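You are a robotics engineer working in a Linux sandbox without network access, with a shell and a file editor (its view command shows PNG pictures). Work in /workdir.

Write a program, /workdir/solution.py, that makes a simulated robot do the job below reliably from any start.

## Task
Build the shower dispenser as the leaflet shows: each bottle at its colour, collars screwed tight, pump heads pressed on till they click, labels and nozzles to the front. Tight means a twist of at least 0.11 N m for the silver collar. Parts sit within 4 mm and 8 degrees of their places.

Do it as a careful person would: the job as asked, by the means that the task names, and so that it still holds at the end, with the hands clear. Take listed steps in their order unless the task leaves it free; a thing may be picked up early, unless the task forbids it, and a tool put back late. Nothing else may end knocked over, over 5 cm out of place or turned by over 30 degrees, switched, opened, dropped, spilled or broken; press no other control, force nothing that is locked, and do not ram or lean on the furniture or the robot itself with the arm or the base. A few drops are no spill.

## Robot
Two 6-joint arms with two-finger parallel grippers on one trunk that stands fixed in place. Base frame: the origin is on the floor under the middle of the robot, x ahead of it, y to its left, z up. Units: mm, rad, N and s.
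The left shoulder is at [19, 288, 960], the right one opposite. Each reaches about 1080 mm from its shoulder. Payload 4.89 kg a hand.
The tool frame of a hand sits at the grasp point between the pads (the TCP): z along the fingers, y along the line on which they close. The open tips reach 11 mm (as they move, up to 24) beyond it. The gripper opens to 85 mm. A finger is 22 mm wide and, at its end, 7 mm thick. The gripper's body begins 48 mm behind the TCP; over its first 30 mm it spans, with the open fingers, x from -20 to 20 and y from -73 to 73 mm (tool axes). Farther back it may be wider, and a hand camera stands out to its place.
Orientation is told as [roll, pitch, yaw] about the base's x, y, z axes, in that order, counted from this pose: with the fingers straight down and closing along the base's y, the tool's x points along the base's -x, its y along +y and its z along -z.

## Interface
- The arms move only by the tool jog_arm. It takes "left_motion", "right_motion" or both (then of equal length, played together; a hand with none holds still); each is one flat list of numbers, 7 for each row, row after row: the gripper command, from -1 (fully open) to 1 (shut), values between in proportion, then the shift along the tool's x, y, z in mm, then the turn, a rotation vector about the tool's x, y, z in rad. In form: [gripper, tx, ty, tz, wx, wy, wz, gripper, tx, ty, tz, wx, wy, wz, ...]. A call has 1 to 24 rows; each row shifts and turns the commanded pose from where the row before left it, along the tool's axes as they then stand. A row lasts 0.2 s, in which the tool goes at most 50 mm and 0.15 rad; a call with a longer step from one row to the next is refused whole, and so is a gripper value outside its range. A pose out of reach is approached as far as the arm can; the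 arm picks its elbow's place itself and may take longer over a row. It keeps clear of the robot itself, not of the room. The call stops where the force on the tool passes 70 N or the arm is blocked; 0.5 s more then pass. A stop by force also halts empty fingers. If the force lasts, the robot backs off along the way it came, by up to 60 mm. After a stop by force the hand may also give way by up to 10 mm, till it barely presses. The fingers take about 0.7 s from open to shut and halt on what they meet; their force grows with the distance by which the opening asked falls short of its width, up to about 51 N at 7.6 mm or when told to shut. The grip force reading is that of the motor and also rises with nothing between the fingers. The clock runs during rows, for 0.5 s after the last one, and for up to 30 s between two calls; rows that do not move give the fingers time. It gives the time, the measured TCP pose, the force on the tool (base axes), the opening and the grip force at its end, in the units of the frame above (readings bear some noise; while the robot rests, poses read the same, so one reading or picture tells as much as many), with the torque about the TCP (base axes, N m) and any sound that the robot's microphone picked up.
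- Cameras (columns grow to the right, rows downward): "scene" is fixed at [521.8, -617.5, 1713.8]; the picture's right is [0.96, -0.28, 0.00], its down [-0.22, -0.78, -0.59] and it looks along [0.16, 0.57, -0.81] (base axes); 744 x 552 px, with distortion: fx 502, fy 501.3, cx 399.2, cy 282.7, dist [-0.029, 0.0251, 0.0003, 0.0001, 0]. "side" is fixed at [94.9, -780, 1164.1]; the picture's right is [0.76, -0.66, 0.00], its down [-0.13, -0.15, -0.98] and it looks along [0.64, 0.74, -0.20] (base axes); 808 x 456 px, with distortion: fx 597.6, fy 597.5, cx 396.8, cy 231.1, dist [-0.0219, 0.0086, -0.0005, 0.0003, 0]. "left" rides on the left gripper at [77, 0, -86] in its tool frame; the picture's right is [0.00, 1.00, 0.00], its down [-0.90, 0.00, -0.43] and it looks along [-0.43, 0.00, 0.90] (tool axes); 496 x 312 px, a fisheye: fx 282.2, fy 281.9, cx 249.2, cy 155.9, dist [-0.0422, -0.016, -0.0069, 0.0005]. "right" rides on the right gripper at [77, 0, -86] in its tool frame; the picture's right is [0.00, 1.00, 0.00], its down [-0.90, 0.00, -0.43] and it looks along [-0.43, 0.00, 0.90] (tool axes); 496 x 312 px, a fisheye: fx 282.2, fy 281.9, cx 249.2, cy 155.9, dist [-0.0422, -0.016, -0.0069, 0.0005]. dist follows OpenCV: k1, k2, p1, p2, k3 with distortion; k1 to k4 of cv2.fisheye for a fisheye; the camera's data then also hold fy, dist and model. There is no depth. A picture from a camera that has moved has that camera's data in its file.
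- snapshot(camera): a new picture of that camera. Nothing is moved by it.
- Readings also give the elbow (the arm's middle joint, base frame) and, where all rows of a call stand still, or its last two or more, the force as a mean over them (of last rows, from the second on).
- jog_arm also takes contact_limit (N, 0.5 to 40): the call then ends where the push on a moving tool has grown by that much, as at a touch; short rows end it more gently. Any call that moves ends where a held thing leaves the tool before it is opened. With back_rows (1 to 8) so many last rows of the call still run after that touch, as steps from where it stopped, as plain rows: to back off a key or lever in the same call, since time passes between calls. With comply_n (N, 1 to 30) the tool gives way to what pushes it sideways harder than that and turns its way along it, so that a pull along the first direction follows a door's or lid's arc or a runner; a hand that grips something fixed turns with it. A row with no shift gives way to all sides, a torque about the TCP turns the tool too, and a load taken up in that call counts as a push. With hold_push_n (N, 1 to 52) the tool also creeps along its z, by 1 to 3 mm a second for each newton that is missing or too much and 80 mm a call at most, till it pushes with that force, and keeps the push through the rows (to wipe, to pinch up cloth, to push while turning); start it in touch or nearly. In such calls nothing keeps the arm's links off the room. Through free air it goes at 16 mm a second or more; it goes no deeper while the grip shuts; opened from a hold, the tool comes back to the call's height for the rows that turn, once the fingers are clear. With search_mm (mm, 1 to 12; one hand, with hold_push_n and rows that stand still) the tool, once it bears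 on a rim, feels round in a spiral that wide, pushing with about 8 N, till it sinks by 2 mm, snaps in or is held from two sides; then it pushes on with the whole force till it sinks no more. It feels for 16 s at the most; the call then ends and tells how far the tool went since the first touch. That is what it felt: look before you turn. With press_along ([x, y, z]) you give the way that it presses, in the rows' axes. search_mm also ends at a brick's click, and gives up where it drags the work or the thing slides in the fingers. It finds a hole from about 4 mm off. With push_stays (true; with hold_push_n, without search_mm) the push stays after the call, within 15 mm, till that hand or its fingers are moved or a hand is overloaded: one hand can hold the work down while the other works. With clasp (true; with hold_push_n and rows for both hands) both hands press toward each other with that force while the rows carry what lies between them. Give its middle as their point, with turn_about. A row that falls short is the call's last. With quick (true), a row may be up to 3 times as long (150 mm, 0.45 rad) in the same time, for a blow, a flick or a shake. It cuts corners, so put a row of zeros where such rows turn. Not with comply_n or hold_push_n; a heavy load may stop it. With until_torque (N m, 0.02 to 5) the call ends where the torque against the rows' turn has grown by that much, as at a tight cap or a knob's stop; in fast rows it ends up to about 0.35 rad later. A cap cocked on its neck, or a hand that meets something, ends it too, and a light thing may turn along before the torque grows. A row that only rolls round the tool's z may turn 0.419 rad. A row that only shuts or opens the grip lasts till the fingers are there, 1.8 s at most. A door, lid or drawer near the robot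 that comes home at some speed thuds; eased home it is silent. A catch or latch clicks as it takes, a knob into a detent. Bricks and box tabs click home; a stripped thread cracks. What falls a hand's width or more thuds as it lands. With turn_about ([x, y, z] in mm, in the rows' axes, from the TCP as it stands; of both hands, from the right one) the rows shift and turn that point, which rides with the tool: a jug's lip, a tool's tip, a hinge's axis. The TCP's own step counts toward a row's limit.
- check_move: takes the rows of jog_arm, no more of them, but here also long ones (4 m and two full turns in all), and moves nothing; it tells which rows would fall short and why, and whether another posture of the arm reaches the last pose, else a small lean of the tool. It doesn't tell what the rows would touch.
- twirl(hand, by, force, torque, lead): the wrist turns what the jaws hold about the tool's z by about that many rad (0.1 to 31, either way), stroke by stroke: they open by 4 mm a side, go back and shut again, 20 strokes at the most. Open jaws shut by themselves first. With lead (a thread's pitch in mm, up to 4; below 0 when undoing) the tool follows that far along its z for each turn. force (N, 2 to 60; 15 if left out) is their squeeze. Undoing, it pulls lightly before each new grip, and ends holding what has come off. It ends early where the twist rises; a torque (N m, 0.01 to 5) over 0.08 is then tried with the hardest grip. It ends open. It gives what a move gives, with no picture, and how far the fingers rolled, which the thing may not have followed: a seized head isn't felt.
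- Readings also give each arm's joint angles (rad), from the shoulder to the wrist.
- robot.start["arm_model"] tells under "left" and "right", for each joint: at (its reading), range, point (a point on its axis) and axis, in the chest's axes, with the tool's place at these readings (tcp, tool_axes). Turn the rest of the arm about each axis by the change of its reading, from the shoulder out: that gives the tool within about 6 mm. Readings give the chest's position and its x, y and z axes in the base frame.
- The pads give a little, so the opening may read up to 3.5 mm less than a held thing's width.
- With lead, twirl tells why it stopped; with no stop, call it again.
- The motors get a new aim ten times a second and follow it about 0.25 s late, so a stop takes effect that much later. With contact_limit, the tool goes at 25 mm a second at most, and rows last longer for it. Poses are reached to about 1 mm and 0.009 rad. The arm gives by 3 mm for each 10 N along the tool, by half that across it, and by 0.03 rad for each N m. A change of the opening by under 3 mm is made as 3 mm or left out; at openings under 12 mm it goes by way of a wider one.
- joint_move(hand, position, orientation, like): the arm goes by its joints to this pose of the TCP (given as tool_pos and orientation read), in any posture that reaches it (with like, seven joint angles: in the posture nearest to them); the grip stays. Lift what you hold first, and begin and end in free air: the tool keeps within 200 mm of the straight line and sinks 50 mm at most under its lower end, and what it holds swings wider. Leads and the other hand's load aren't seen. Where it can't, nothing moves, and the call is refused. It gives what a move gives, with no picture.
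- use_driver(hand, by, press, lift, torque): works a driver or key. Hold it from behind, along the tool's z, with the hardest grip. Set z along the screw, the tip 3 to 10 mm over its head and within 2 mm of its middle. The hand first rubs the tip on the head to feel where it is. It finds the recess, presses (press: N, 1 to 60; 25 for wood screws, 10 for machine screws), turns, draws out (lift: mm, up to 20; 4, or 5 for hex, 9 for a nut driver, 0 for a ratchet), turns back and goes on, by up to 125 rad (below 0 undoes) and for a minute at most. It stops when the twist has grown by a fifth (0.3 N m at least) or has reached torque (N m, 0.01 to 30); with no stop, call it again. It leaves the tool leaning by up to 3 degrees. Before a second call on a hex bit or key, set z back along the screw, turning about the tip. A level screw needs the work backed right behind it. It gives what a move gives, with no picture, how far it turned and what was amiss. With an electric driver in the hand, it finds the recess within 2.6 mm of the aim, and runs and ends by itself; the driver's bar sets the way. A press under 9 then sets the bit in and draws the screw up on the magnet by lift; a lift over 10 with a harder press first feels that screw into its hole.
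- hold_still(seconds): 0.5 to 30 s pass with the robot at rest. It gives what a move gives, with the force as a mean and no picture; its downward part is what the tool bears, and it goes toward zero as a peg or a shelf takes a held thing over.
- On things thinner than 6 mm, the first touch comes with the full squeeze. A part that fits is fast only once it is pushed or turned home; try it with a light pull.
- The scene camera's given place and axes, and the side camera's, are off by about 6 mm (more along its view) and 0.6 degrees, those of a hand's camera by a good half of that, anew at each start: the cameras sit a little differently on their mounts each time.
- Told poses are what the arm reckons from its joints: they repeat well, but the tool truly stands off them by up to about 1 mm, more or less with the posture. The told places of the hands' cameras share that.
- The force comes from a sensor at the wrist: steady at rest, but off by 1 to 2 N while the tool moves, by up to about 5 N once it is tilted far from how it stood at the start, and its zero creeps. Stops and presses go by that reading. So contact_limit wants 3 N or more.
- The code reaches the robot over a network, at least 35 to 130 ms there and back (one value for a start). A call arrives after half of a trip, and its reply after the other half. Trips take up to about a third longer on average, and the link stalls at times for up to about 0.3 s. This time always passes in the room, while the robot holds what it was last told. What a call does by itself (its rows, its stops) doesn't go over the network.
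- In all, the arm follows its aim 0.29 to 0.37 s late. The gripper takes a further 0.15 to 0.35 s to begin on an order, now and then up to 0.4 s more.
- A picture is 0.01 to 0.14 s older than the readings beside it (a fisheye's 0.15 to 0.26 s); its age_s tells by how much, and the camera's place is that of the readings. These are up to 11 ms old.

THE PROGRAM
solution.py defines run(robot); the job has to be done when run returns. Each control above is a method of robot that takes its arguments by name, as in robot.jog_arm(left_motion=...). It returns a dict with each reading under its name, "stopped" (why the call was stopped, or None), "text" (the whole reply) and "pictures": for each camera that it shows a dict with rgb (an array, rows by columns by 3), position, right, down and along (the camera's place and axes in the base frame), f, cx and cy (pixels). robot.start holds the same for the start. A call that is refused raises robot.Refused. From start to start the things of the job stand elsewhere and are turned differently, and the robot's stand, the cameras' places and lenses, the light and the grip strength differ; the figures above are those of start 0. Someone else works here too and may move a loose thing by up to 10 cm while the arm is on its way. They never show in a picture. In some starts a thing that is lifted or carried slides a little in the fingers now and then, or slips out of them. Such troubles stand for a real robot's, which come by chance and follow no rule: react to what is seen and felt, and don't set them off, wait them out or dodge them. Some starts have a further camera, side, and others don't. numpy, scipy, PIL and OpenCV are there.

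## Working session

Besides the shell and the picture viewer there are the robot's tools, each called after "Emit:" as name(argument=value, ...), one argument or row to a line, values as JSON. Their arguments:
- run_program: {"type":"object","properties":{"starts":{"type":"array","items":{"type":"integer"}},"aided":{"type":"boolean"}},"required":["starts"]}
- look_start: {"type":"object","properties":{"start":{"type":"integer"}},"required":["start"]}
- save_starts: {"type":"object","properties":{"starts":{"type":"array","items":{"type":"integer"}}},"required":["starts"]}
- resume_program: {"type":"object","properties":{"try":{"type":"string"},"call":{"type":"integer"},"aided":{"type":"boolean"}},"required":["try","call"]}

Start 0 reads:
t: 0.0
left_tool_pos: [545.8, 129.0, 1109.1]
left_orientation: [0.0, 0.0, 0.0]
left_wrist_force: [0.0, 0.0, 0.0]
left_moment: [0.0, 0.0, 0.0]
left_grip_width: 85.3
left_gripper_force: 0.0
left_joint angles: [0.3, 0.14, 0.0, 1.508, 1.648, 1.571, 0.3]
left_elbow: [114.0, 395.9, 1381.0]
right_tool_pos: [510.2, -423.7, 1112.7]
right_orientation: [-0.002, 0.0, 0.0]
right_wrist_force: [0.0, 0.0, 0.0]
right_moment: [0.0, 0.0, 0.0]
right_grip_width: 85.3
right_gripper_force: 0.1
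right_joint angles: [-0.309, -0.145, 0.0, 1.782, 1.637, 1.573, -0.311]
right_elbow: [3.9, -394.9, 1381.1]
chest position: [0.0, -0.0, 960.0]
chest axes: [[1.0, 0.0, 0.0], [0.0, 1.0, 0.0], [0.0, 0.0, 1.0]]
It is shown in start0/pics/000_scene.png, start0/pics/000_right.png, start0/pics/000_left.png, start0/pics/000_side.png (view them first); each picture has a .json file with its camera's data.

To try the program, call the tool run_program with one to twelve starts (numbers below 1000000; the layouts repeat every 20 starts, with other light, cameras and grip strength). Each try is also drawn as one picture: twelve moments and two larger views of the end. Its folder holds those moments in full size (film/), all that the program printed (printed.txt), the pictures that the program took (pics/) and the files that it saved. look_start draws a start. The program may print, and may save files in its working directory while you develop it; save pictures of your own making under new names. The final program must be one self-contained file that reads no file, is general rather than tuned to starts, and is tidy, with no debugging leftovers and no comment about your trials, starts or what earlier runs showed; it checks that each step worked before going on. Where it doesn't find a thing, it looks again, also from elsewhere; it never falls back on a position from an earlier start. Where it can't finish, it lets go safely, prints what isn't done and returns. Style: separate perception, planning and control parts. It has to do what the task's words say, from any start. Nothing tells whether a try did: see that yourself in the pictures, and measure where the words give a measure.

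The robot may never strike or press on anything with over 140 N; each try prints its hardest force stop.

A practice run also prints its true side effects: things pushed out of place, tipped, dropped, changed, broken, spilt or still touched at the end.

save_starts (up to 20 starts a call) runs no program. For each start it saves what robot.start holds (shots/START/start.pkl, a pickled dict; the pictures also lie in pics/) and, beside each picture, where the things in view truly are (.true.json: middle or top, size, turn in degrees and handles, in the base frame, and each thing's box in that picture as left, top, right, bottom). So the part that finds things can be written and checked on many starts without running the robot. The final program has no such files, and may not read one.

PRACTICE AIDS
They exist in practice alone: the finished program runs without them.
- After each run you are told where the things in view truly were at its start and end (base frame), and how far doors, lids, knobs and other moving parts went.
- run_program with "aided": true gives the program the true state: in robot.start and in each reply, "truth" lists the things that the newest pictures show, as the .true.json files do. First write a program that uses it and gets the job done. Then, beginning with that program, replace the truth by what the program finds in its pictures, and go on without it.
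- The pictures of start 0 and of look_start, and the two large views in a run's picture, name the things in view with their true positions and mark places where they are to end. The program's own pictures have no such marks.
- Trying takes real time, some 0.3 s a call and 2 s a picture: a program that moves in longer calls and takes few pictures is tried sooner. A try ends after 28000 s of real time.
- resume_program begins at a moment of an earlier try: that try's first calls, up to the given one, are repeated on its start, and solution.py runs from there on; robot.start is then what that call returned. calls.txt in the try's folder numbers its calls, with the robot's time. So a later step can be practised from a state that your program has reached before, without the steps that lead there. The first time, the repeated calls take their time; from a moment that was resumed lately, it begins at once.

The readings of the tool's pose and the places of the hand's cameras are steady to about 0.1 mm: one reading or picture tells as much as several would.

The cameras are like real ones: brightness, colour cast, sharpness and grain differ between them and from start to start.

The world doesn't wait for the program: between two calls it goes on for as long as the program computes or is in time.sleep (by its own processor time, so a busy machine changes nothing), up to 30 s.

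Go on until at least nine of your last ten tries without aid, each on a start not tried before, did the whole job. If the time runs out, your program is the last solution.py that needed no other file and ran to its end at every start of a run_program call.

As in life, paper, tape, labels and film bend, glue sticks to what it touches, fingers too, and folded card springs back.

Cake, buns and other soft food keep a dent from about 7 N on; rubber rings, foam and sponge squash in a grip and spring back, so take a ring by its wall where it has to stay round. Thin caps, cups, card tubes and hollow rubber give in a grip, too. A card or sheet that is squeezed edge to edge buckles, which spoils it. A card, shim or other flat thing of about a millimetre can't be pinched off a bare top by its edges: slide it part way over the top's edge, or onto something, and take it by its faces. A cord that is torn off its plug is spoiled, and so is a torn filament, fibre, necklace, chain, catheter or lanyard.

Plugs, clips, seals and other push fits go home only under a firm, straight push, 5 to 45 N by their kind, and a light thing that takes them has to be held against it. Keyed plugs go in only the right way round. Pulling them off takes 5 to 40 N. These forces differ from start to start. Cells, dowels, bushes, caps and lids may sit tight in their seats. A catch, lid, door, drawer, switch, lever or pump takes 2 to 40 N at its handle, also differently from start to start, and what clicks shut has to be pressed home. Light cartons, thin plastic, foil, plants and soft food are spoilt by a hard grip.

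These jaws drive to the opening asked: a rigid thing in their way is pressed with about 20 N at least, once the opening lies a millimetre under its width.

```bash
cd /workdir; ls -laR . | head -50; cat start0/pics/*.json; nproc; free -g; python3 -V; pip list 2>/dev/null
```

```text
.:
total 16
drwxr-xr-x  4 agent agent 4096 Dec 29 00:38 .
drwxr-xr-x 22 root  root  4096 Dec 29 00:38 ..
drwxr-xr-x  2 agent agent 4096 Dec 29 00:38 pics
drwxr-xr-x  3 agent agent 4096 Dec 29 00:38 start0

./pics:
total 8
drwxr-xr-x 2 agent agent 4096 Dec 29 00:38 .
drwxr-xr-x 4 agent agent 4096 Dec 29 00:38 ..

./start0:
total 12
drwxr-xr-x 3 agent agent 4096 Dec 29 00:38 .
drwxr-xr-x 4 agent agent 4096 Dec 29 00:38 ..
drwxr-xr-x 2 agent agent 4096 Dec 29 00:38 pics

./start0/pics:
total 1772
drwxr-xr-x 2 agent agent   4096 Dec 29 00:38 .
drwxr-xr-x 3 agent agent   4096 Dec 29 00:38 ..
-rw-r--r-- 1 agent agent    272 Jan  1  1970 000_left.json
-rw-r--r-- 1 agent agent 256084 Jan  1  1970 000_left.png
-rw-r--r-- 1 agent agent    272 Jan  1  1970 000_right.json
-rw-r--r-- 1 agent agent 255902 Jan  1  1970 000_right.png
-rw-r--r-- 1 agent agent    273 Jan  1  1970 000_scene.json
-rw-r--r-- 1 agent agent 722237 Jan  1  1970 000_scene.png
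-rw-r--r-- 1 agent agent    275 Jan  1  1970 000_side.json
-rw-r--r-- 1 agent agent 547721 Jan  1  1970 000_side.png
{"position": [468.5, 129.1, 1194.9], "right": [0.0011, 1.0, -0.0005], "down": [0.9031, -0.0008, 0.4296], "along": [0.4296, -0.0009, -0.9031], "f": 282.2, "cx": 249.2, "cy": 155.9, "fy": 281.9, "dist": [-0.0422, -0.016, -0.0069, 0.0005], "model": "fisheye", "age_s": 0.172}{"position": [434.5, -423.3, 1198.4], "right": [0.0006, 1.0, -0.0022], "down": [0.9031, 0.0004, 0.4293], "along": [0.4293, -0.0022, -0.9031], "f": 282.2, "cx": 249.2, "cy": 155.9, "fy": 281.9, "dist": [-0.0422, -0.016, -0.0069, 0.0005], "model": "fisheye", "age_s": 0.227}{"position": [521.8, -617.5, 1713.8], "right": [0.9611, -0.2763, 0.0], "down": [-0.2235, -0.7774, -0.588], "along": [0.1624, 0.5651, -0.8089], "f": 502.0, "cx": 399.2, "cy": 282.7, "fy": 501.3, "dist": [-0.029, 0.0251, 0.0003, 0.0001, 0], "model": "radial", "age_s": 0.092}{"position": [94.9, -780.0, 1164.1], "right": [0.7552, -0.6555, 0.0], "down": [-0.1338, -0.1542, -0.9789], "along": [0.6417, 0.7393, -0.2041], "f": 597.6, "cx": 396.8, "cy": 231.1, "fy": 597.5, "dist": [-0.0219, 0.0086, -0.0005, 0.0003, 0], "model": "radial", "age_s": 0.114}2
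               total        used        free      shared  buff/cache   available
Mem:               3           0           3           0           0           3
Swap:              0           0           0
Python 3.13.15
```

View /workdir/start0/pics/000_scene.png

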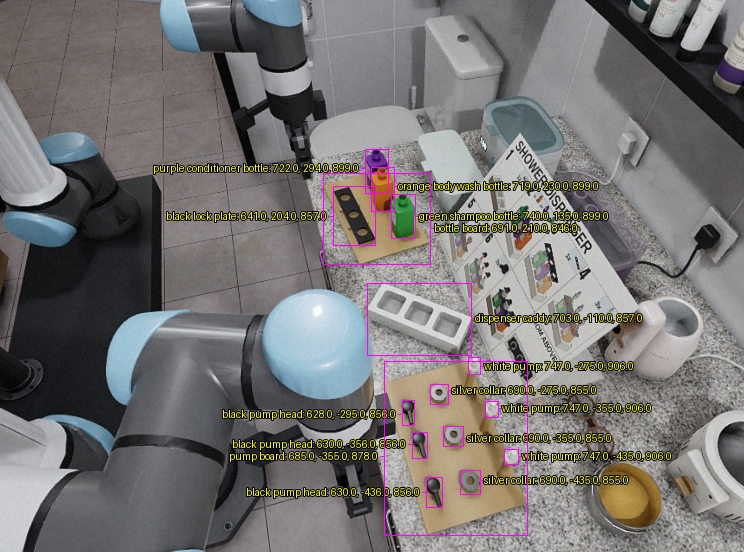

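View /workdir/start0/pics/000_right.png

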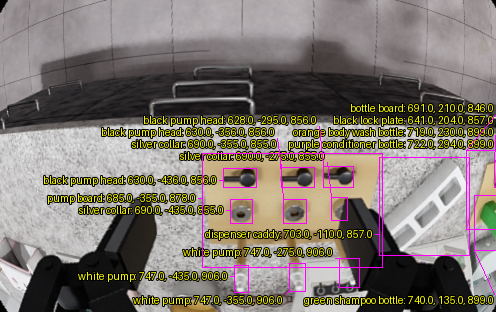

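View /workdir/start0/pics/000_left.png

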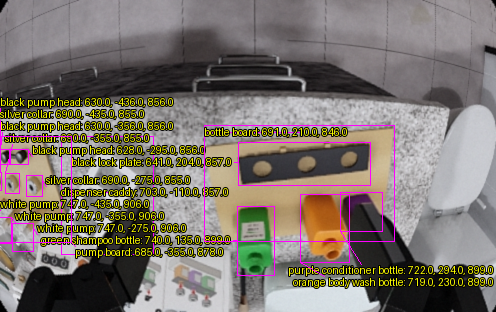

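View /workdir/start0/pics/000_side.png

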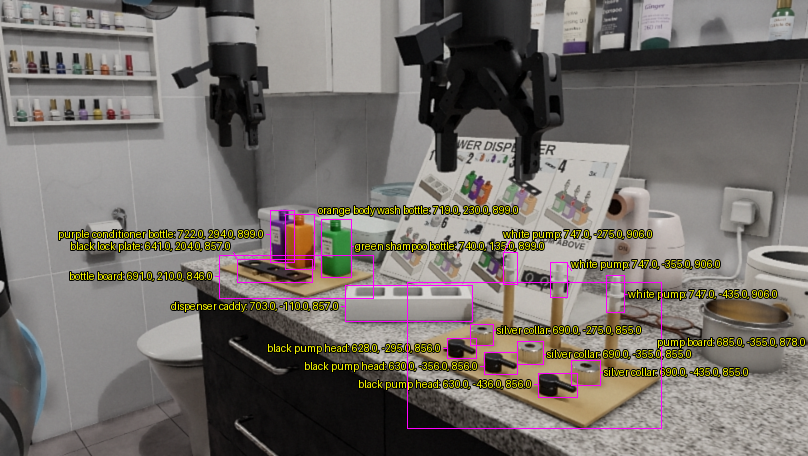

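Emit:
save_starts(
  starts=[0,1,2,3,4,5,6,7,8,9,10,11,12,13,14,15,16,17,18,19],
)

```text
shots/0: start.pkl, pics/000_scene.true.json, pics/000_right.true.json, pics/000_left.true.json, pics/000_side.true.json
shots/1: start.pkl, pics/000_scene.true.json, pics/000_right.true.json, pics/000_left.true.json, pics/000_side.true.json
shots/2: start.pkl, pics/000_scene.true.json, pics/000_right.true.json, pics/000_left.true.json, pics/000_side.true.json
shots/3: start.pkl, pics/000_scene.true.json, pics/000_right.true.json, pics/000_left.true.json, pics/000_side.true.json
shots/4: start.pkl, pics/000_scene.true.json, pics/000_right.true.json, pics/000_left.true.json, pics/000_side.true.json
shots/5: start.pkl, pics/000_scene.true.json, pics/000_right.true.json, pics/000_left.true.json, pics/000_side.true.json
shots/6: start.pkl, pics/000_scene.true.json, pics/000_right.true.json, pics/000_left.true.json, pics/000_side.true.json
shots/7: start.pkl, pics/000_scene.true.json, pics/000_right.true.json, pics/000_left.true.json, pics/000_side.true.json
shots/8: start.pkl, pics/000_scene.true.json, pics/000_right.true.json, pics/000_left.true.json, pics/000_side.true.json
shots/9: start.pkl, pics/000_scene.true.json, pics/000_right.true.json, pics/000_left.true.json, pics/000_side.true.json
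shots/10: start.pkl, pics/000_scene.true.json, pics/000_right.true.json, pics/000_left.true.json, pics/000_side.true.json
shots/11: start.pkl, pics/000_scene.true.json, pics/000_right.true.json, pics/000_left.true.json, pics/000_side.true.json
shots/12: start.pkl, pics/000_scene.true.json, pics/000_right.true.json, pics/000_left.true.json, pics/000_side.true.json
shots/13: start.pkl, pics/000_scene.true.json, pics/000_right.true.json, pics/000_left.true.json, pics/000_side.true.json
shots/14: start.pkl, pics/000_scene.true.json, pics/000_right.true.json, pics/000_left.true.json, pics/000_side.true.json
shots/15: start.pkl, pics/000_scene.true.json, pics/000_right.true.json, pics/000_left.true.json, pics/000_side.true.json
shots/16: start.pkl, pics/000_scene.true.json, pics/000_right.true.json, pics/000_left.true.json, pics/000_side.true.json
shots/17: start.pkl, pics/000_scene.true.json, pics/000_right.true.json, pics/000_left.true.json, pics/000_side.true.json
shots/18: start.pkl, pics/000_scene.true.json, pics/000_right.true.json, pics/000_left.true.json, pics/000_side.true.json
shots/19: start.pkl, pics/000_scene.true.json, pics/000_right.true.json, pics/000_left.true.json, pics/000_side.true.json
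```

```bash
cd /workdir; ls -R shots | head -40; python3 -c "import cv2,scipy,numpy,PIL;print(cv2.__version__,scipy.__version__,numpy.__version__,PIL.__version__)"; python3 -c "import matplotlib"; python3 -c "import skimage"; which gcc
```

```text
shots:
0
1
10
11
12
13
14
15
16
17
18
19
2
3
4
5
6
7
8
9

shots/0:
pics
start.pkl

shots/0/pics:
000_left.json
000_left.png
000_left.true.json
000_right.json
000_right.png
000_right.true.json
000_scene.json
000_scene.png
000_scene.true.json
000_side.json
000_side.png
000_side.true.json

4.12.0 1.16.1 2.3.5 12.3.0Traceback (most recent call last):
  File "<string>", line 1, in <module>
    import matplotlib
ModuleNotFoundError: No module named 'matplotlib'
Traceback (most recent call last):
  File "<string>", line 1, in <module>
    import skimage
ModuleNotFoundError: No module named 'skimage'
which: no gcc in (/usr/local/sbin:/usr/local/bin:/usr/sbin:/usr/bin:/sbin:/bin)
```

```bash
cd /workdir; cat shots/0/pics/000_scene.true.json; echo; python3 -c "
import pickle
s=pickle.load(open('shots/0/start.pkl','rb'))
for k,v in s.items():
    if k=='pictures':
        for c,p in v.items(): print(c,{a:(b.shape if hasattr(b,'shape') and a=='rgb' else b) for a,b in p.items()})
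    else: print(k,':',v)
"
```

```text
{"time_s": 0.0, "things": [{"name": "dispenser caddy", "centre": [703.0, -110.0, 857.0], "size": [195.0, 72.0, 38.0], "yaw": 138.0, "tilt": 0, "foot_top_z": [838.0, 876.0], "box": [367, 283, 471, 355]}, {"name": "green shampoo bottle", "centre": [740.0, 135.0, 899.0], "size": [45.0, 45.0, 106.0], "yaw": -84.0, "tilt": 0, "foot_top_z": [846.0, 952.0], "box": [391, 194, 415, 238]}, {"name": "white pump", "centre": [747.0, -275.0, 906.0], "size": [21.0, 21.0, 114.0], "yaw": -90.0, "tilt": 0, "foot_top_z": [848.0, 963.0], "box": [468, 357, 480, 374]}, {"name": "purple conditioner bottle", "centre": [722.0, 294.0, 899.0], "size": [45.0, 45.0, 106.0], "yaw": -84.0, "tilt": 0, "foot_top_z": [846.0, 952.0], "box": [365, 149, 388, 193]}, {"name": "white pump", "centre": [747.0, -355.0, 906.0], "size": [21.0, 21.0, 114.0], "yaw": -90.0, "tilt": 0, "foot_top_z": [848.0, 963.0], "box": [485, 401, 498, 417]}, {"name": "orange body wash bottle", "centre": [719.0, 230.0, 899.0], "size": [45.0, 45.0, 106.0], "yaw": 89.0, "tilt": 0, "foot_top_z": [846.0, 952.0], "box": [371, 167, 394, 211]}, {"name": "white pump", "centre": [747.0, -435.0, 906.0], "size": [21.0, 21.0, 114.0], "yaw": -90.0, "tilt": 0, "foot_top_z": [848.0, 963.0], "box": [504, 449, 518, 464]}, {"name": "black lock plate", "centre": [641.0, 204.0, 857.0], "size": [180.0, 40.0, 5.0], "yaw": -84.0, "tilt": 0, "foot_top_z": [855.0, 860.0], "box": [333, 186, 375, 245]}, {"name": "silver collar", "centre": [690.0, -275.0, 855.0], "size": [32.0, 32.0, 18.0], "yaw": -90.0, "tilt": 0, "foot_top_z": [846.0, 864.0], "box": [430, 384, 448, 404]}, {"name": "black pump head", "centre": [628.0, -295.0, 856.0], "size": [23.0, 46.0, 20.0], "yaw": -6.0, "tilt": 0, "foot_top_z": [846.0, 866.0], "box":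 [402, 400, 414, 425]}, {"name": "silver collar", "centre": [690.0, -355.0, 855.0], "size": [32.0, 32.0, 18.0], "yaw": -90.0, "tilt": 0, "foot_top_z": [846.0, 864.0], "box": [443, 426, 463, 446]}, {"name": "black pump head", "centre": [630.0, -356.0, 856.0], "size": [23.0, 46.0, 20.0], "yaw": 0.0, "tilt": 0, "foot_top_z": [846.0, 866.0], "box": [412, 432, 427, 458]}, {"name": "silver collar", "centre": [690.0, -435.0, 855.0], "size": [32.0, 32.0, 18.0], "yaw": -90.0, "tilt": 0, "foot_top_z": [846.0, 864.0], "box": [460, 470, 480, 494]}, {"name": "black pump head", "centre": [630.0, -436.0, 856.0], "size": [23.0, 46.0, 20.0], "yaw": 0.0, "tilt": 0, "foot_top_z": [846.0, 866.0], "box": [426, 477, 442, 507]}, {"name": "bottle board", "centre": [691.0, 210.0, 846.0], "size": [270.0, 170.0, 17.0], "yaw": -84.0, "tilt": 0, "foot_top_z": [838.0, 855.0], "box": [323, 173, 430, 264]}, {"name": "pump board", "centre": [685.0, -355.0, 878.0], "size": [270.0, 170.0, 80.0], "yaw": -90.0, "tilt": 0, "foot_top_z": [838.0, 918.0], "box": [384, 361, 527, 535]}]}
stopped : None
text : t: 0.0
left_tool_pos: [545.8, 129.0, 1109.1]
left_orientation: [0.0, 0.0, 0.0]
left_wrist_force: [0.0, 0.0, 0.0]
left_moment: [0.0, 0.0, 0.0]
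left_grip_width: 85.3
left_gripper_force: 0.0
left_joint angles: [0.3, 0.14, 0.0, 1.508, 1.648, 1.571, 0.3]
left_elbow: [114.0, 395.9, 1381.0]
right_tool_pos: [510.2, -423.7, 1112.7]
right_orientation: [-0.002, 0.0, 0.0]
right_wrist_force: [0.0, 0.0, 0.0]
right_moment: [0.0, 0.0, 0.0]
right_grip_width: 85.3
right_gripper_force: 0.1
right_joint angles: [-0.309, -0.145, 0.0, 1.782, 1.637, 1.573, -0.311]
right_elbow: [3.9, -394.9, 1381.1]
chest position: [0.0, -0.0, 960.0]
chest axes: [[1.0, 0.0, 0.0], [0.0, 1.0, 0.0], [0.0, 0.0, 1.0]]
t : 0.0
left_tool_pos : [545.8, 129.0, 1109.1]
left_orientation : [0.0, 0.0, 0.0]
left_wrist_force : [0.0, 0.0, 0.0]
left_moment : [0.0, 0.0, 0.0]
left_grip_width : 85.3
left_gripper_force : 0.0
left_joint angles : [0.3, 0.14, 0.0, 1.508, 1.648, 1.571, 0.3]
left_elbow : [114.0, 395.9, 1381.0]
right_tool_pos : [510.2, -423.7, 1112.7]
right_orientation : [-0.002, 0.0, 0.0]
right_wrist_force : [0.0, 0.0, 0.0]
right_moment : [0.0, 0.0, 0.0]
right_grip_width : 85.3
right_gripper_force : 0.1
right_joint angles : [-0.309, -0.145, 0.0, 1.782, 1.637, 1.573, -0.311]
right_elbow : [3.9, -394.9, 1381.1]
chest position : [0.0, -0.0, 960.0]
chest axes : [[1.0, 0.0, 0.0], [0.0, 1.0, 0.0], [0.0, 0.0, 1.0]]
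scene {'position': array([ 521.8, -617.5, 1713.8]), 'right': array([ 0.9611, -0.2763,  0.    ]), 'down': array([-0.2235, -0.7774, -0.588 ]), 'along': array([ 0.1624,  0.5651, -0.8089]), 'f': 502.0, 'cx': 399.2, 'cy': 282.7, 'fy': 501.3, 'dist': array([-0.029 ,  0.0251,  0.0003,  0.0001,  0.    ]), 'model': 'radial', 'age_s': 0.092, 'rgb': (552, 744, 3)}
right {'position': array([ 434.5, -423.3, 1198.4]), 'right': array([ 6.0e-04,  1.0e+00, -2.2e-03]), 'down': array([9.031e-01, 4.000e-04, 4.293e-01]), 'along': array([ 0.4293, -0.0022, -0.9031]), 'f': 282.2, 'cx': 249.2, 'cy': 155.9, 'fy': 281.9, 'dist': array([-0.0422, -0.016 , -0.0069,  0.0005]), 'model': 'fisheye', 'age_s': 0.227, 'rgb': (312, 496, 3)}
left {'position': array([ 468.5,  129.1, 1194.9]), 'right': array([ 1.1e-03,  1.0e+00, -5.0e-04]), 'down': array([ 9.031e-01, -8.000e-04,  4.296e-01]), 'along': array([ 4.296e-01, -9.000e-04, -9.031e-01]), 'f': 282.2, 'cx': 249.2, 'cy': 155.9, 'fy': 281.9, 'dist': array([-0.0422, -0.016 , -0.0069,  0.0005]), 'model': 'fisheye', 'age_s': 0.172, 'rgb': (312, 496, 3)}
side {'position': array([  94.9, -780. , 1164.1]), 'right': array([ 0.7552, -0.6555,  0.    ]), 'down': array([-0.1338, -0.1542, -0.9789]), 'along': array([ 0.6417,  0.7393, -0.2041]), 'f': 597.6, 'cx': 396.8, 'cy': 231.1, 'fy': 597.5, 'dist': array([-0.0219,  0.0086, -0.0005,  0.0003,  0.    ]), 'model': 'radial', 'age_s': 0.114, 'rgb': (456, 808, 3)}
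arm_model : {'left': {'at': [0.30089, 0.13963, 0.0, 1.50709, 1.64707, 1.57097, 0.30089], 'range': [[-2.96706, 2.96706], [-1.65806, 1.95477], [0.0, 0.0], [0.03491, 2.86234], [-1.15192, 4.76475], [-2.96706, 2.96706], [-3.05433, 3.05433]], 'point': [[60.0, 420.0, 0.0], [19.1, 288.2, 0.0], [19.1, 288.2, 0.0], [114.4, 395.8, 420.9], [487.7, 279.9, 391.1], [450.1, 158.6, 391.1], [545.6, 129.0, 291.1]], 'axis': [[0.0, 0.0, -1.0], [0.2964, 0.9551, 0.0], [0.0, 0.0, 0.0], [0.2964, 0.9551, 0.0], [-0.2964, -0.9551, 0.0], [0.9551, -0.2964, 0.0002], [-0.0003, -0.0002, 1.0]], 'slides': [False, False, False, False, False, False, False], 'tcp': [545.7, 129.0, 149.1], 'tool_axes': [[-1.0, -0.0001, -0.0003], [-0.0001, 1.0, 0.0002], [0.0003, 0.0002, -1.0]]}, 'right': {'at': [-0.30962, -0.14469, 0.0, 1.78128, 1.63712, 1.57237, -0.31049], 'range': [[-2.96706, 2.96706], [-1.65806, 1.95477], [0.0, 0.0], [0.03491, 2.86234], [-1.15192, 4.76475], [-2.96706, 2.96706], [-3.05433, 3.05433]], 'point': [[60.0, -420.0, 0.0], [102.1, -288.6, 0.0], [102.1, -288.6, 0.0], [3.8, -394.7, 420.6], [376.3, -513.9, 394.7], [415.0, -392.9, 394.7], [510.3, -423.5, 294.8]], 'axis': [[0.0, 0.0, 1.0], [0.3048, 0.9524, 0.0], [0.0, 0.0, 0.0], [0.3048, 0.9524, 0.0], [-0.3048, -0.9524, 0.0], [-0.9524, 0.3048, -0.0004], [-0.0001, -0.0016, -1.0]], 'slides': [False, False, False, False, False, False, False], 'tcp': [510.3, -423.8, 152.7], 'tool_axes': [[-1.0, -0.0008, 0.0001], [-0.0008, 1.0, -0.0016], [-0.0001, -0.0016, -1.0]]}}
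```

```bash
cd /workdir; mkdir -p v; python3 -c "
import cv2,numpy as np
a=cv2.imread('shots/0/pics/000_side.png')[130:340,370:640]
cv2.imwrite('v/a.png',cv2.resize(a,None,fx=5,fy=5,interpolation=cv2.INTER_CUBIC))
a=cv2.imread('shots/0/pics/000_scene.png')[120:550,300:660]
cv2.imwrite('v/b.png',cv2.resize(a,None,fx=3,fy=3,interpolation=cv2.INTER_CUBIC))
"
```

```text
(no output)
```

View /workdir/v/a.png

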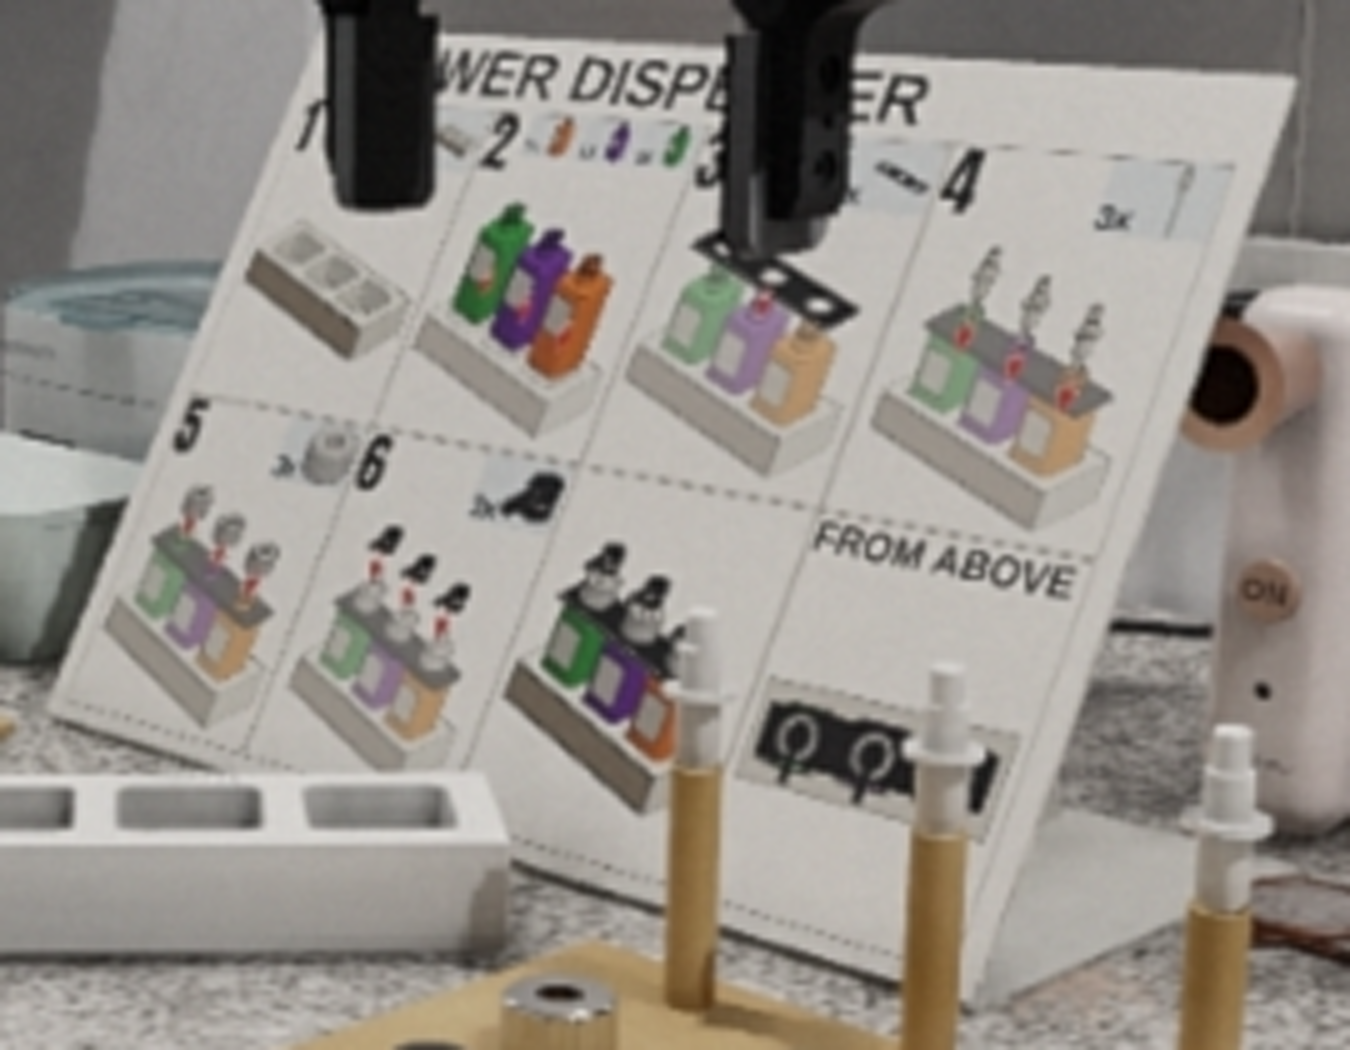

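View /workdir/v/b.png

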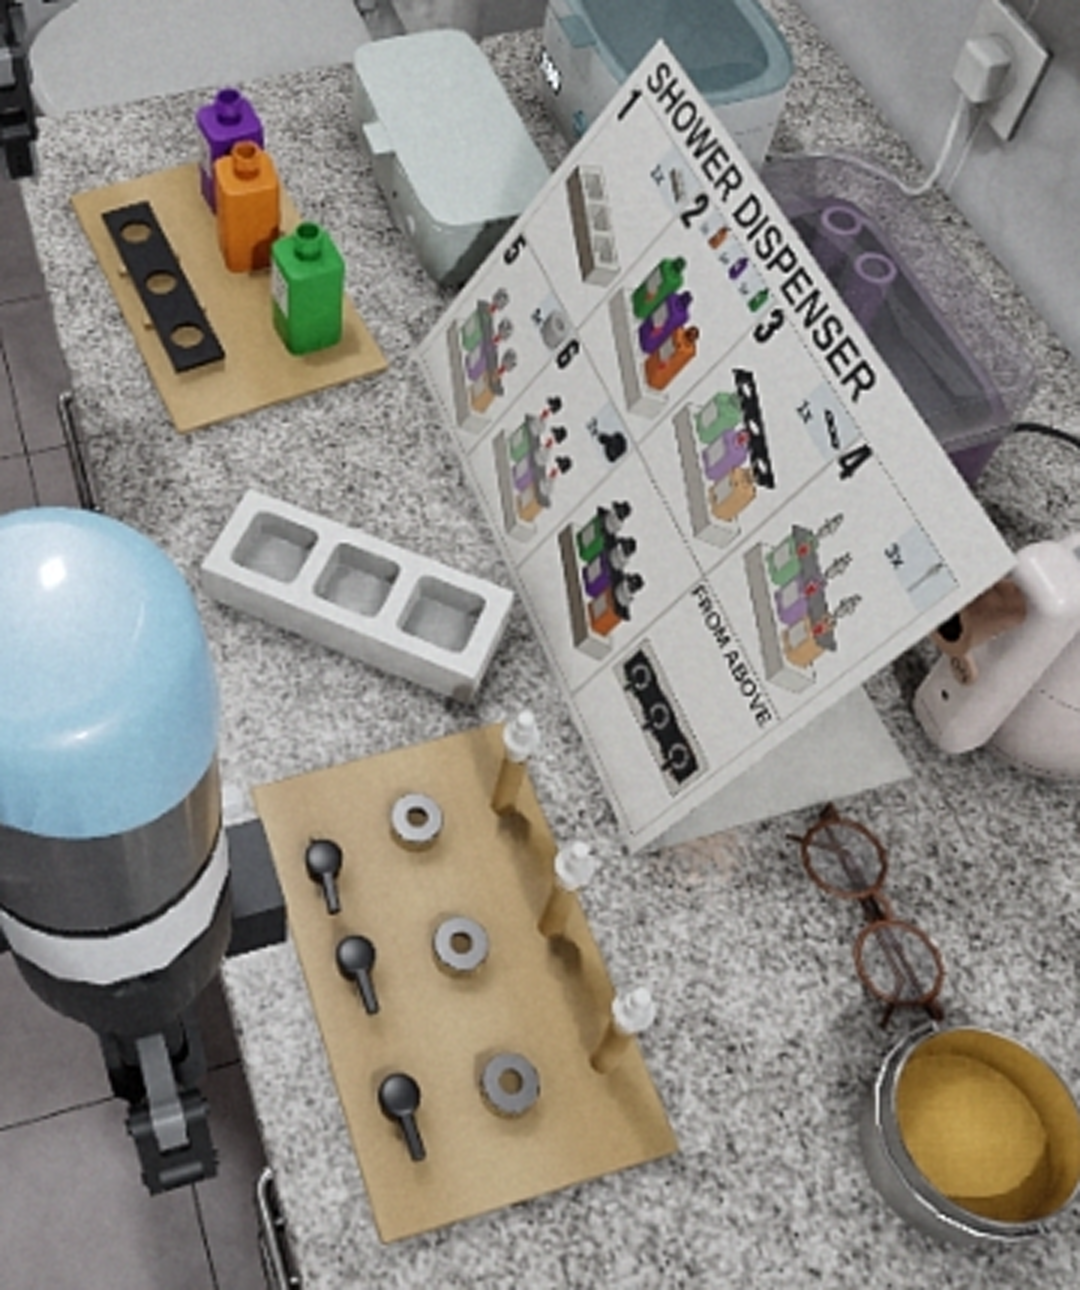

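```bash
cd /workdir; python3 -c "
import cv2,numpy as np,json
for k in range(5):
    ims=[]
    for s in range(4*k,4*k+4):
        a=cv2.imread(f'shots/{s}/pics/000_scene.png'); cv2.putText(a,str(s),(10,30),0,1,(0,0,255),2); ims.append(a)
    cv2.imwrite(f'v/scene{k}.png',np.vstack([np.hstack(ims[:2]),np.hstack(ims[2:])]))
for s in range(20):
    print('start',s)
    t=json.load(open(f'shots/{s}/pics/000_scene.true.json'))['things']
    for x in sorted(t,key=lambda x:x['name']): print('   ',x['name'],x['centre'],x['size'],x['yaw'],x['foot_top_z']) if s<5 or 'board' in x['name'] or 'caddy' in x['name'] else None
"
```

```text
start 0
    black lock plate [641.0, 204.0, 857.0] [180.0, 40.0, 5.0] -84.0 [855.0, 860.0]
    black pump head [628.0, -295.0, 856.0] [23.0, 46.0, 20.0] -6.0 [846.0, 866.0]
    black pump head [630.0, -356.0, 856.0] [23.0, 46.0, 20.0] 0.0 [846.0, 866.0]
    black pump head [630.0, -436.0, 856.0] [23.0, 46.0, 20.0] 0.0 [846.0, 866.0]
    bottle board [691.0, 210.0, 846.0] [270.0, 170.0, 17.0] -84.0 [838.0, 855.0]
    dispenser caddy [703.0, -110.0, 857.0] [195.0, 72.0, 38.0] 138.0 [838.0, 876.0]
    green shampoo bottle [740.0, 135.0, 899.0] [45.0, 45.0, 106.0] -84.0 [846.0, 952.0]
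    orange body wash bottle [719.0, 230.0, 899.0] [45.0, 45.0, 106.0] 89.0 [846.0, 952.0]
    pump board [685.0, -355.0, 878.0] [270.0, 170.0, 80.0] -90.0 [838.0, 918.0]
    purple conditioner bottle [722.0, 294.0, 899.0] [45.0, 45.0, 106.0] -84.0 [846.0, 952.0]
    silver collar [690.0, -275.0, 855.0] [32.0, 32.0, 18.0] -90.0 [846.0, 864.0]
    silver collar [690.0, -355.0, 855.0] [32.0, 32.0, 18.0] -90.0 [846.0, 864.0]
    silver collar [690.0, -435.0, 855.0] [32.0, 32.0, 18.0] -90.0 [846.0, 864.0]
    white pump [747.0, -275.0, 906.0] [21.0, 21.0, 114.0] -90.0 [848.0, 963.0]
    white pump [747.0, -355.0, 906.0] [21.0, 21.0, 114.0] -90.0 [848.0, 963.0]
    white pump [747.0, -435.0, 906.0] [21.0, 21.0, 114.0] -90.0 [848.0, 963.0]
start 1
    black lock plate [701.0, 425.0, 857.0] [180.0, 40.0, 5.0] -89.0 [855.0, 860.0]
    black pump head [691.0, -67.0, 856.0] [23.0, 46.0, 20.0] -6.0 [846.0, 866.0]
    black pump head [682.0, -147.0, 856.0] [23.0, 46.0, 20.0] -6.0 [846.0, 866.0]
    black pump head [673.0, -226.0, 856.0] [23.0, 46.0, 20.0] -6.0 [846.0, 866.0]
    bottle board [751.0, 426.0, 846.0] [270.0, 170.0, 17.0] -89.0 [838.0, 855.0]
    dispenser caddy [723.0, 110.0, 857.0] [195.0, 72.0, 38.0] -96.0 [838.0, 876.0]
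    green shampoo bottle [793.0, 347.0, 899.0] [45.0, 45.0, 106.0] -89.0 [846.0, 952.0]
    orange body wash bottle [791.0, 427.0, 899.0] [45.0, 45.0, 106.0] -89.0 [846.0, 952.0]
    pump board [737.0, -151.0, 878.0] [270.0, 170.0, 80.0] -96.0 [838.0, 918.0]
    purple conditioner bottle [789.0, 507.0, 899.0] [45.0, 45.0, 106.0] -89.0 [846.0, 952.0]
    silver collar [751.0, -73.0, 855.0] [32.0, 32.0, 18.0] -96.0 [846.0, 864.0]
    silver collar [742.0, -152.0, 855.0] [32.0, 32.0, 18.0] -96.0 [846.0, 864.0]
    silver collar [733.0, -232.0, 855.0] [32.0, 32.0, 18.0] -96.0 [846.0, 864.0]
    white pump [807.0, -79.0, 906.0] [21.0, 21.0, 114.0] -96.0 [848.0, 963.0]
    white pump [798.0, -158.0, 906.0] [21.0, 21.0, 114.0] -96.0 [848.0, 963.0]
    white pump [790.0, -238.0, 906.0] [21.0, 21.0, 114.0] -96.0 [848.0, 963.0]
start 2
    black lock plate [580.0, 348.0, 857.0] [180.0, 40.0, 5.0] -84.0 [855.0, 860.0]
    black pump head [588.0, -135.0, 856.0] [23.0, 46.0, 20.0] -2.0 [846.0, 866.0]
    black pump head [592.0, -221.0, 856.0] [23.0, 46.0, 20.0] -84.0 [846.0, 866.0]
    black pump head [582.0, -295.0, 856.0] [23.0, 46.0, 20.0] -2.0 [846.0, 866.0]
    bottle board [630.0, 354.0, 846.0] [270.0, 170.0, 17.0] -84.0 [838.0, 855.0]
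    dispenser caddy [642.0, 84.0, 857.0] [195.0, 72.0, 38.0] -92.0 [838.0, 876.0]
    green shampoo bottle [679.0, 279.0, 899.0] [45.0, 45.0, 106.0] -84.0 [846.0, 952.0]
    orange body wash bottle [670.0, 358.0, 899.0] [45.0, 45.0, 106.0] -84.0 [846.0, 952.0]
    pump board [640.0, -216.0, 878.0] [270.0, 170.0, 80.0] -92.0 [838.0, 918.0]
    purple conditioner bottle [668.0, 456.0, 899.0] [45.0, 45.0, 106.0] -40.0 [846.0, 952.0]
    silver collar [648.0, -137.0, 855.0] [32.0, 32.0, 18.0] -92.0 [846.0, 864.0]
    silver collar [645.0, -216.0, 855.0] [32.0, 32.0, 18.0] -92.0 [846.0, 864.0]
    silver collar [642.0, -296.0, 855.0] [32.0, 32.0, 18.0] -92.0 [846.0, 864.0]
    white pump [705.0, -139.0, 906.0] [21.0, 21.0, 114.0] -92.0 [848.0, 963.0]
    white pump [702.0, -219.0, 906.0] [21.0, 21.0, 114.0] -92.0 [848.0, 963.0]
    white pump [699.0, -299.0, 906.0] [21.0, 21.0, 114.0] -92.0 [848.0, 963.0]
start 3
    black lock plate [591.0, 404.0, 857.0] [180.0, 40.0, 5.0] -91.0 [855.0, 860.0]
    black pump head [580.0, -76.0, 856.0] [23.0, 46.0, 20.0] 0.0 [846.0, 866.0]
    black pump head [580.0, -156.0, 856.0] [23.0, 46.0, 20.0] 0.0 [846.0, 866.0]
    black pump head [580.0, -236.0, 856.0] [23.0, 46.0, 20.0] 0.0 [846.0, 866.0]
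    bottle board [641.0, 404.0, 846.0] [270.0, 170.0, 17.0] -91.0 [838.0, 855.0]
    dispenser caddy [652.0, 107.0, 857.0] [195.0, 72.0, 38.0] -114.0 [838.0, 876.0]
    green shampoo bottle [680.0, 323.0, 899.0] [45.0, 45.0, 106.0] -91.0 [846.0, 952.0]
    orange body wash bottle [681.0, 403.0, 899.0] [45.0, 45.0, 106.0] -91.0 [846.0, 952.0]
    pump board [635.0, -155.0, 878.0] [270.0, 170.0, 80.0] -90.0 [838.0, 918.0]
    purple conditioner bottle [682.0, 483.0, 899.0] [45.0, 45.0, 106.0] -91.0 [846.0, 952.0]
    silver collar [640.0, -75.0, 855.0] [32.0, 32.0, 18.0] -90.0 [846.0, 864.0]
    silver collar [640.0, -155.0, 855.0] [32.0, 32.0, 18.0] -90.0 [846.0, 864.0]
    silver collar [640.0, -235.0, 855.0] [32.0, 32.0, 18.0] -90.0 [846.0, 864.0]
    white pump [697.0, -75.0, 906.0] [21.0, 21.0, 114.0] -90.0 [848.0, 963.0]
    white pump [697.0, -155.0, 906.0] [21.0, 21.0, 114.0] -90.0 [848.0, 963.0]
    white pump [697.0, -235.0, 906.0] [21.0, 21.0, 114.0] -90.0 [848.0, 963.0]
start 4
    black lock plate [627.0, 256.0, 857.0] [180.0, 40.0, 5.0] -82.0 [855.0, 860.0]
    black pump head [644.0, -225.0, 856.0] [23.0, 46.0, 20.0] -1.0 [846.0, 866.0]
    black pump head [643.0, -305.0, 856.0] [23.0, 46.0, 20.0] -1.0 [846.0, 866.0]
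    black pump head [641.0, -385.0, 856.0] [23.0, 46.0, 20.0] -1.0 [846.0, 866.0]
    dispenser caddy [669.0, -33.0, 857.0] [195.0, 72.0, 38.0] -60.0 [838.0, 876.0]
    green shampoo bottle [728.0, 189.0, 899.0] [45.0, 45.0, 106.0] -82.0 [846.0, 952.0]
    orange body wash bottle [731.0, 275.0, 899.0] [45.0, 45.0, 106.0] 175.0 [846.0, 952.0]
    pump board [698.0, -305.0, 878.0] [270.0, 170.0, 80.0] -91.0 [838.0, 918.0]
    purple conditioner bottle [705.0, 348.0, 899.0] [45.0, 45.0, 106.0] -82.0 [846.0, 952.0]
    silver collar [704.0, -225.0, 855.0] [32.0, 32.0, 18.0] -91.0 [846.0, 864.0]
    silver collar [703.0, -305.0, 855.0] [32.0, 32.0, 18.0] -91.0 [846.0, 864.0]
    silver collar [701.0, -385.0, 855.0] [32.0, 32.0, 18.0] -91.0 [846.0, 864.0]Traceback (most recent call last):
  File "<string>", line 11, in <module>
    for x in sorted(t,key=lambda x:x['name']): print('   ',x['name'],x['centre'],x['size'],x['yaw'],x['foot_top_z']) if s<5 or 'board' in x['name'] or 'caddy' in x['name'] else None
                                                                                 ~^^^^^^^^
KeyError: 'size'
```

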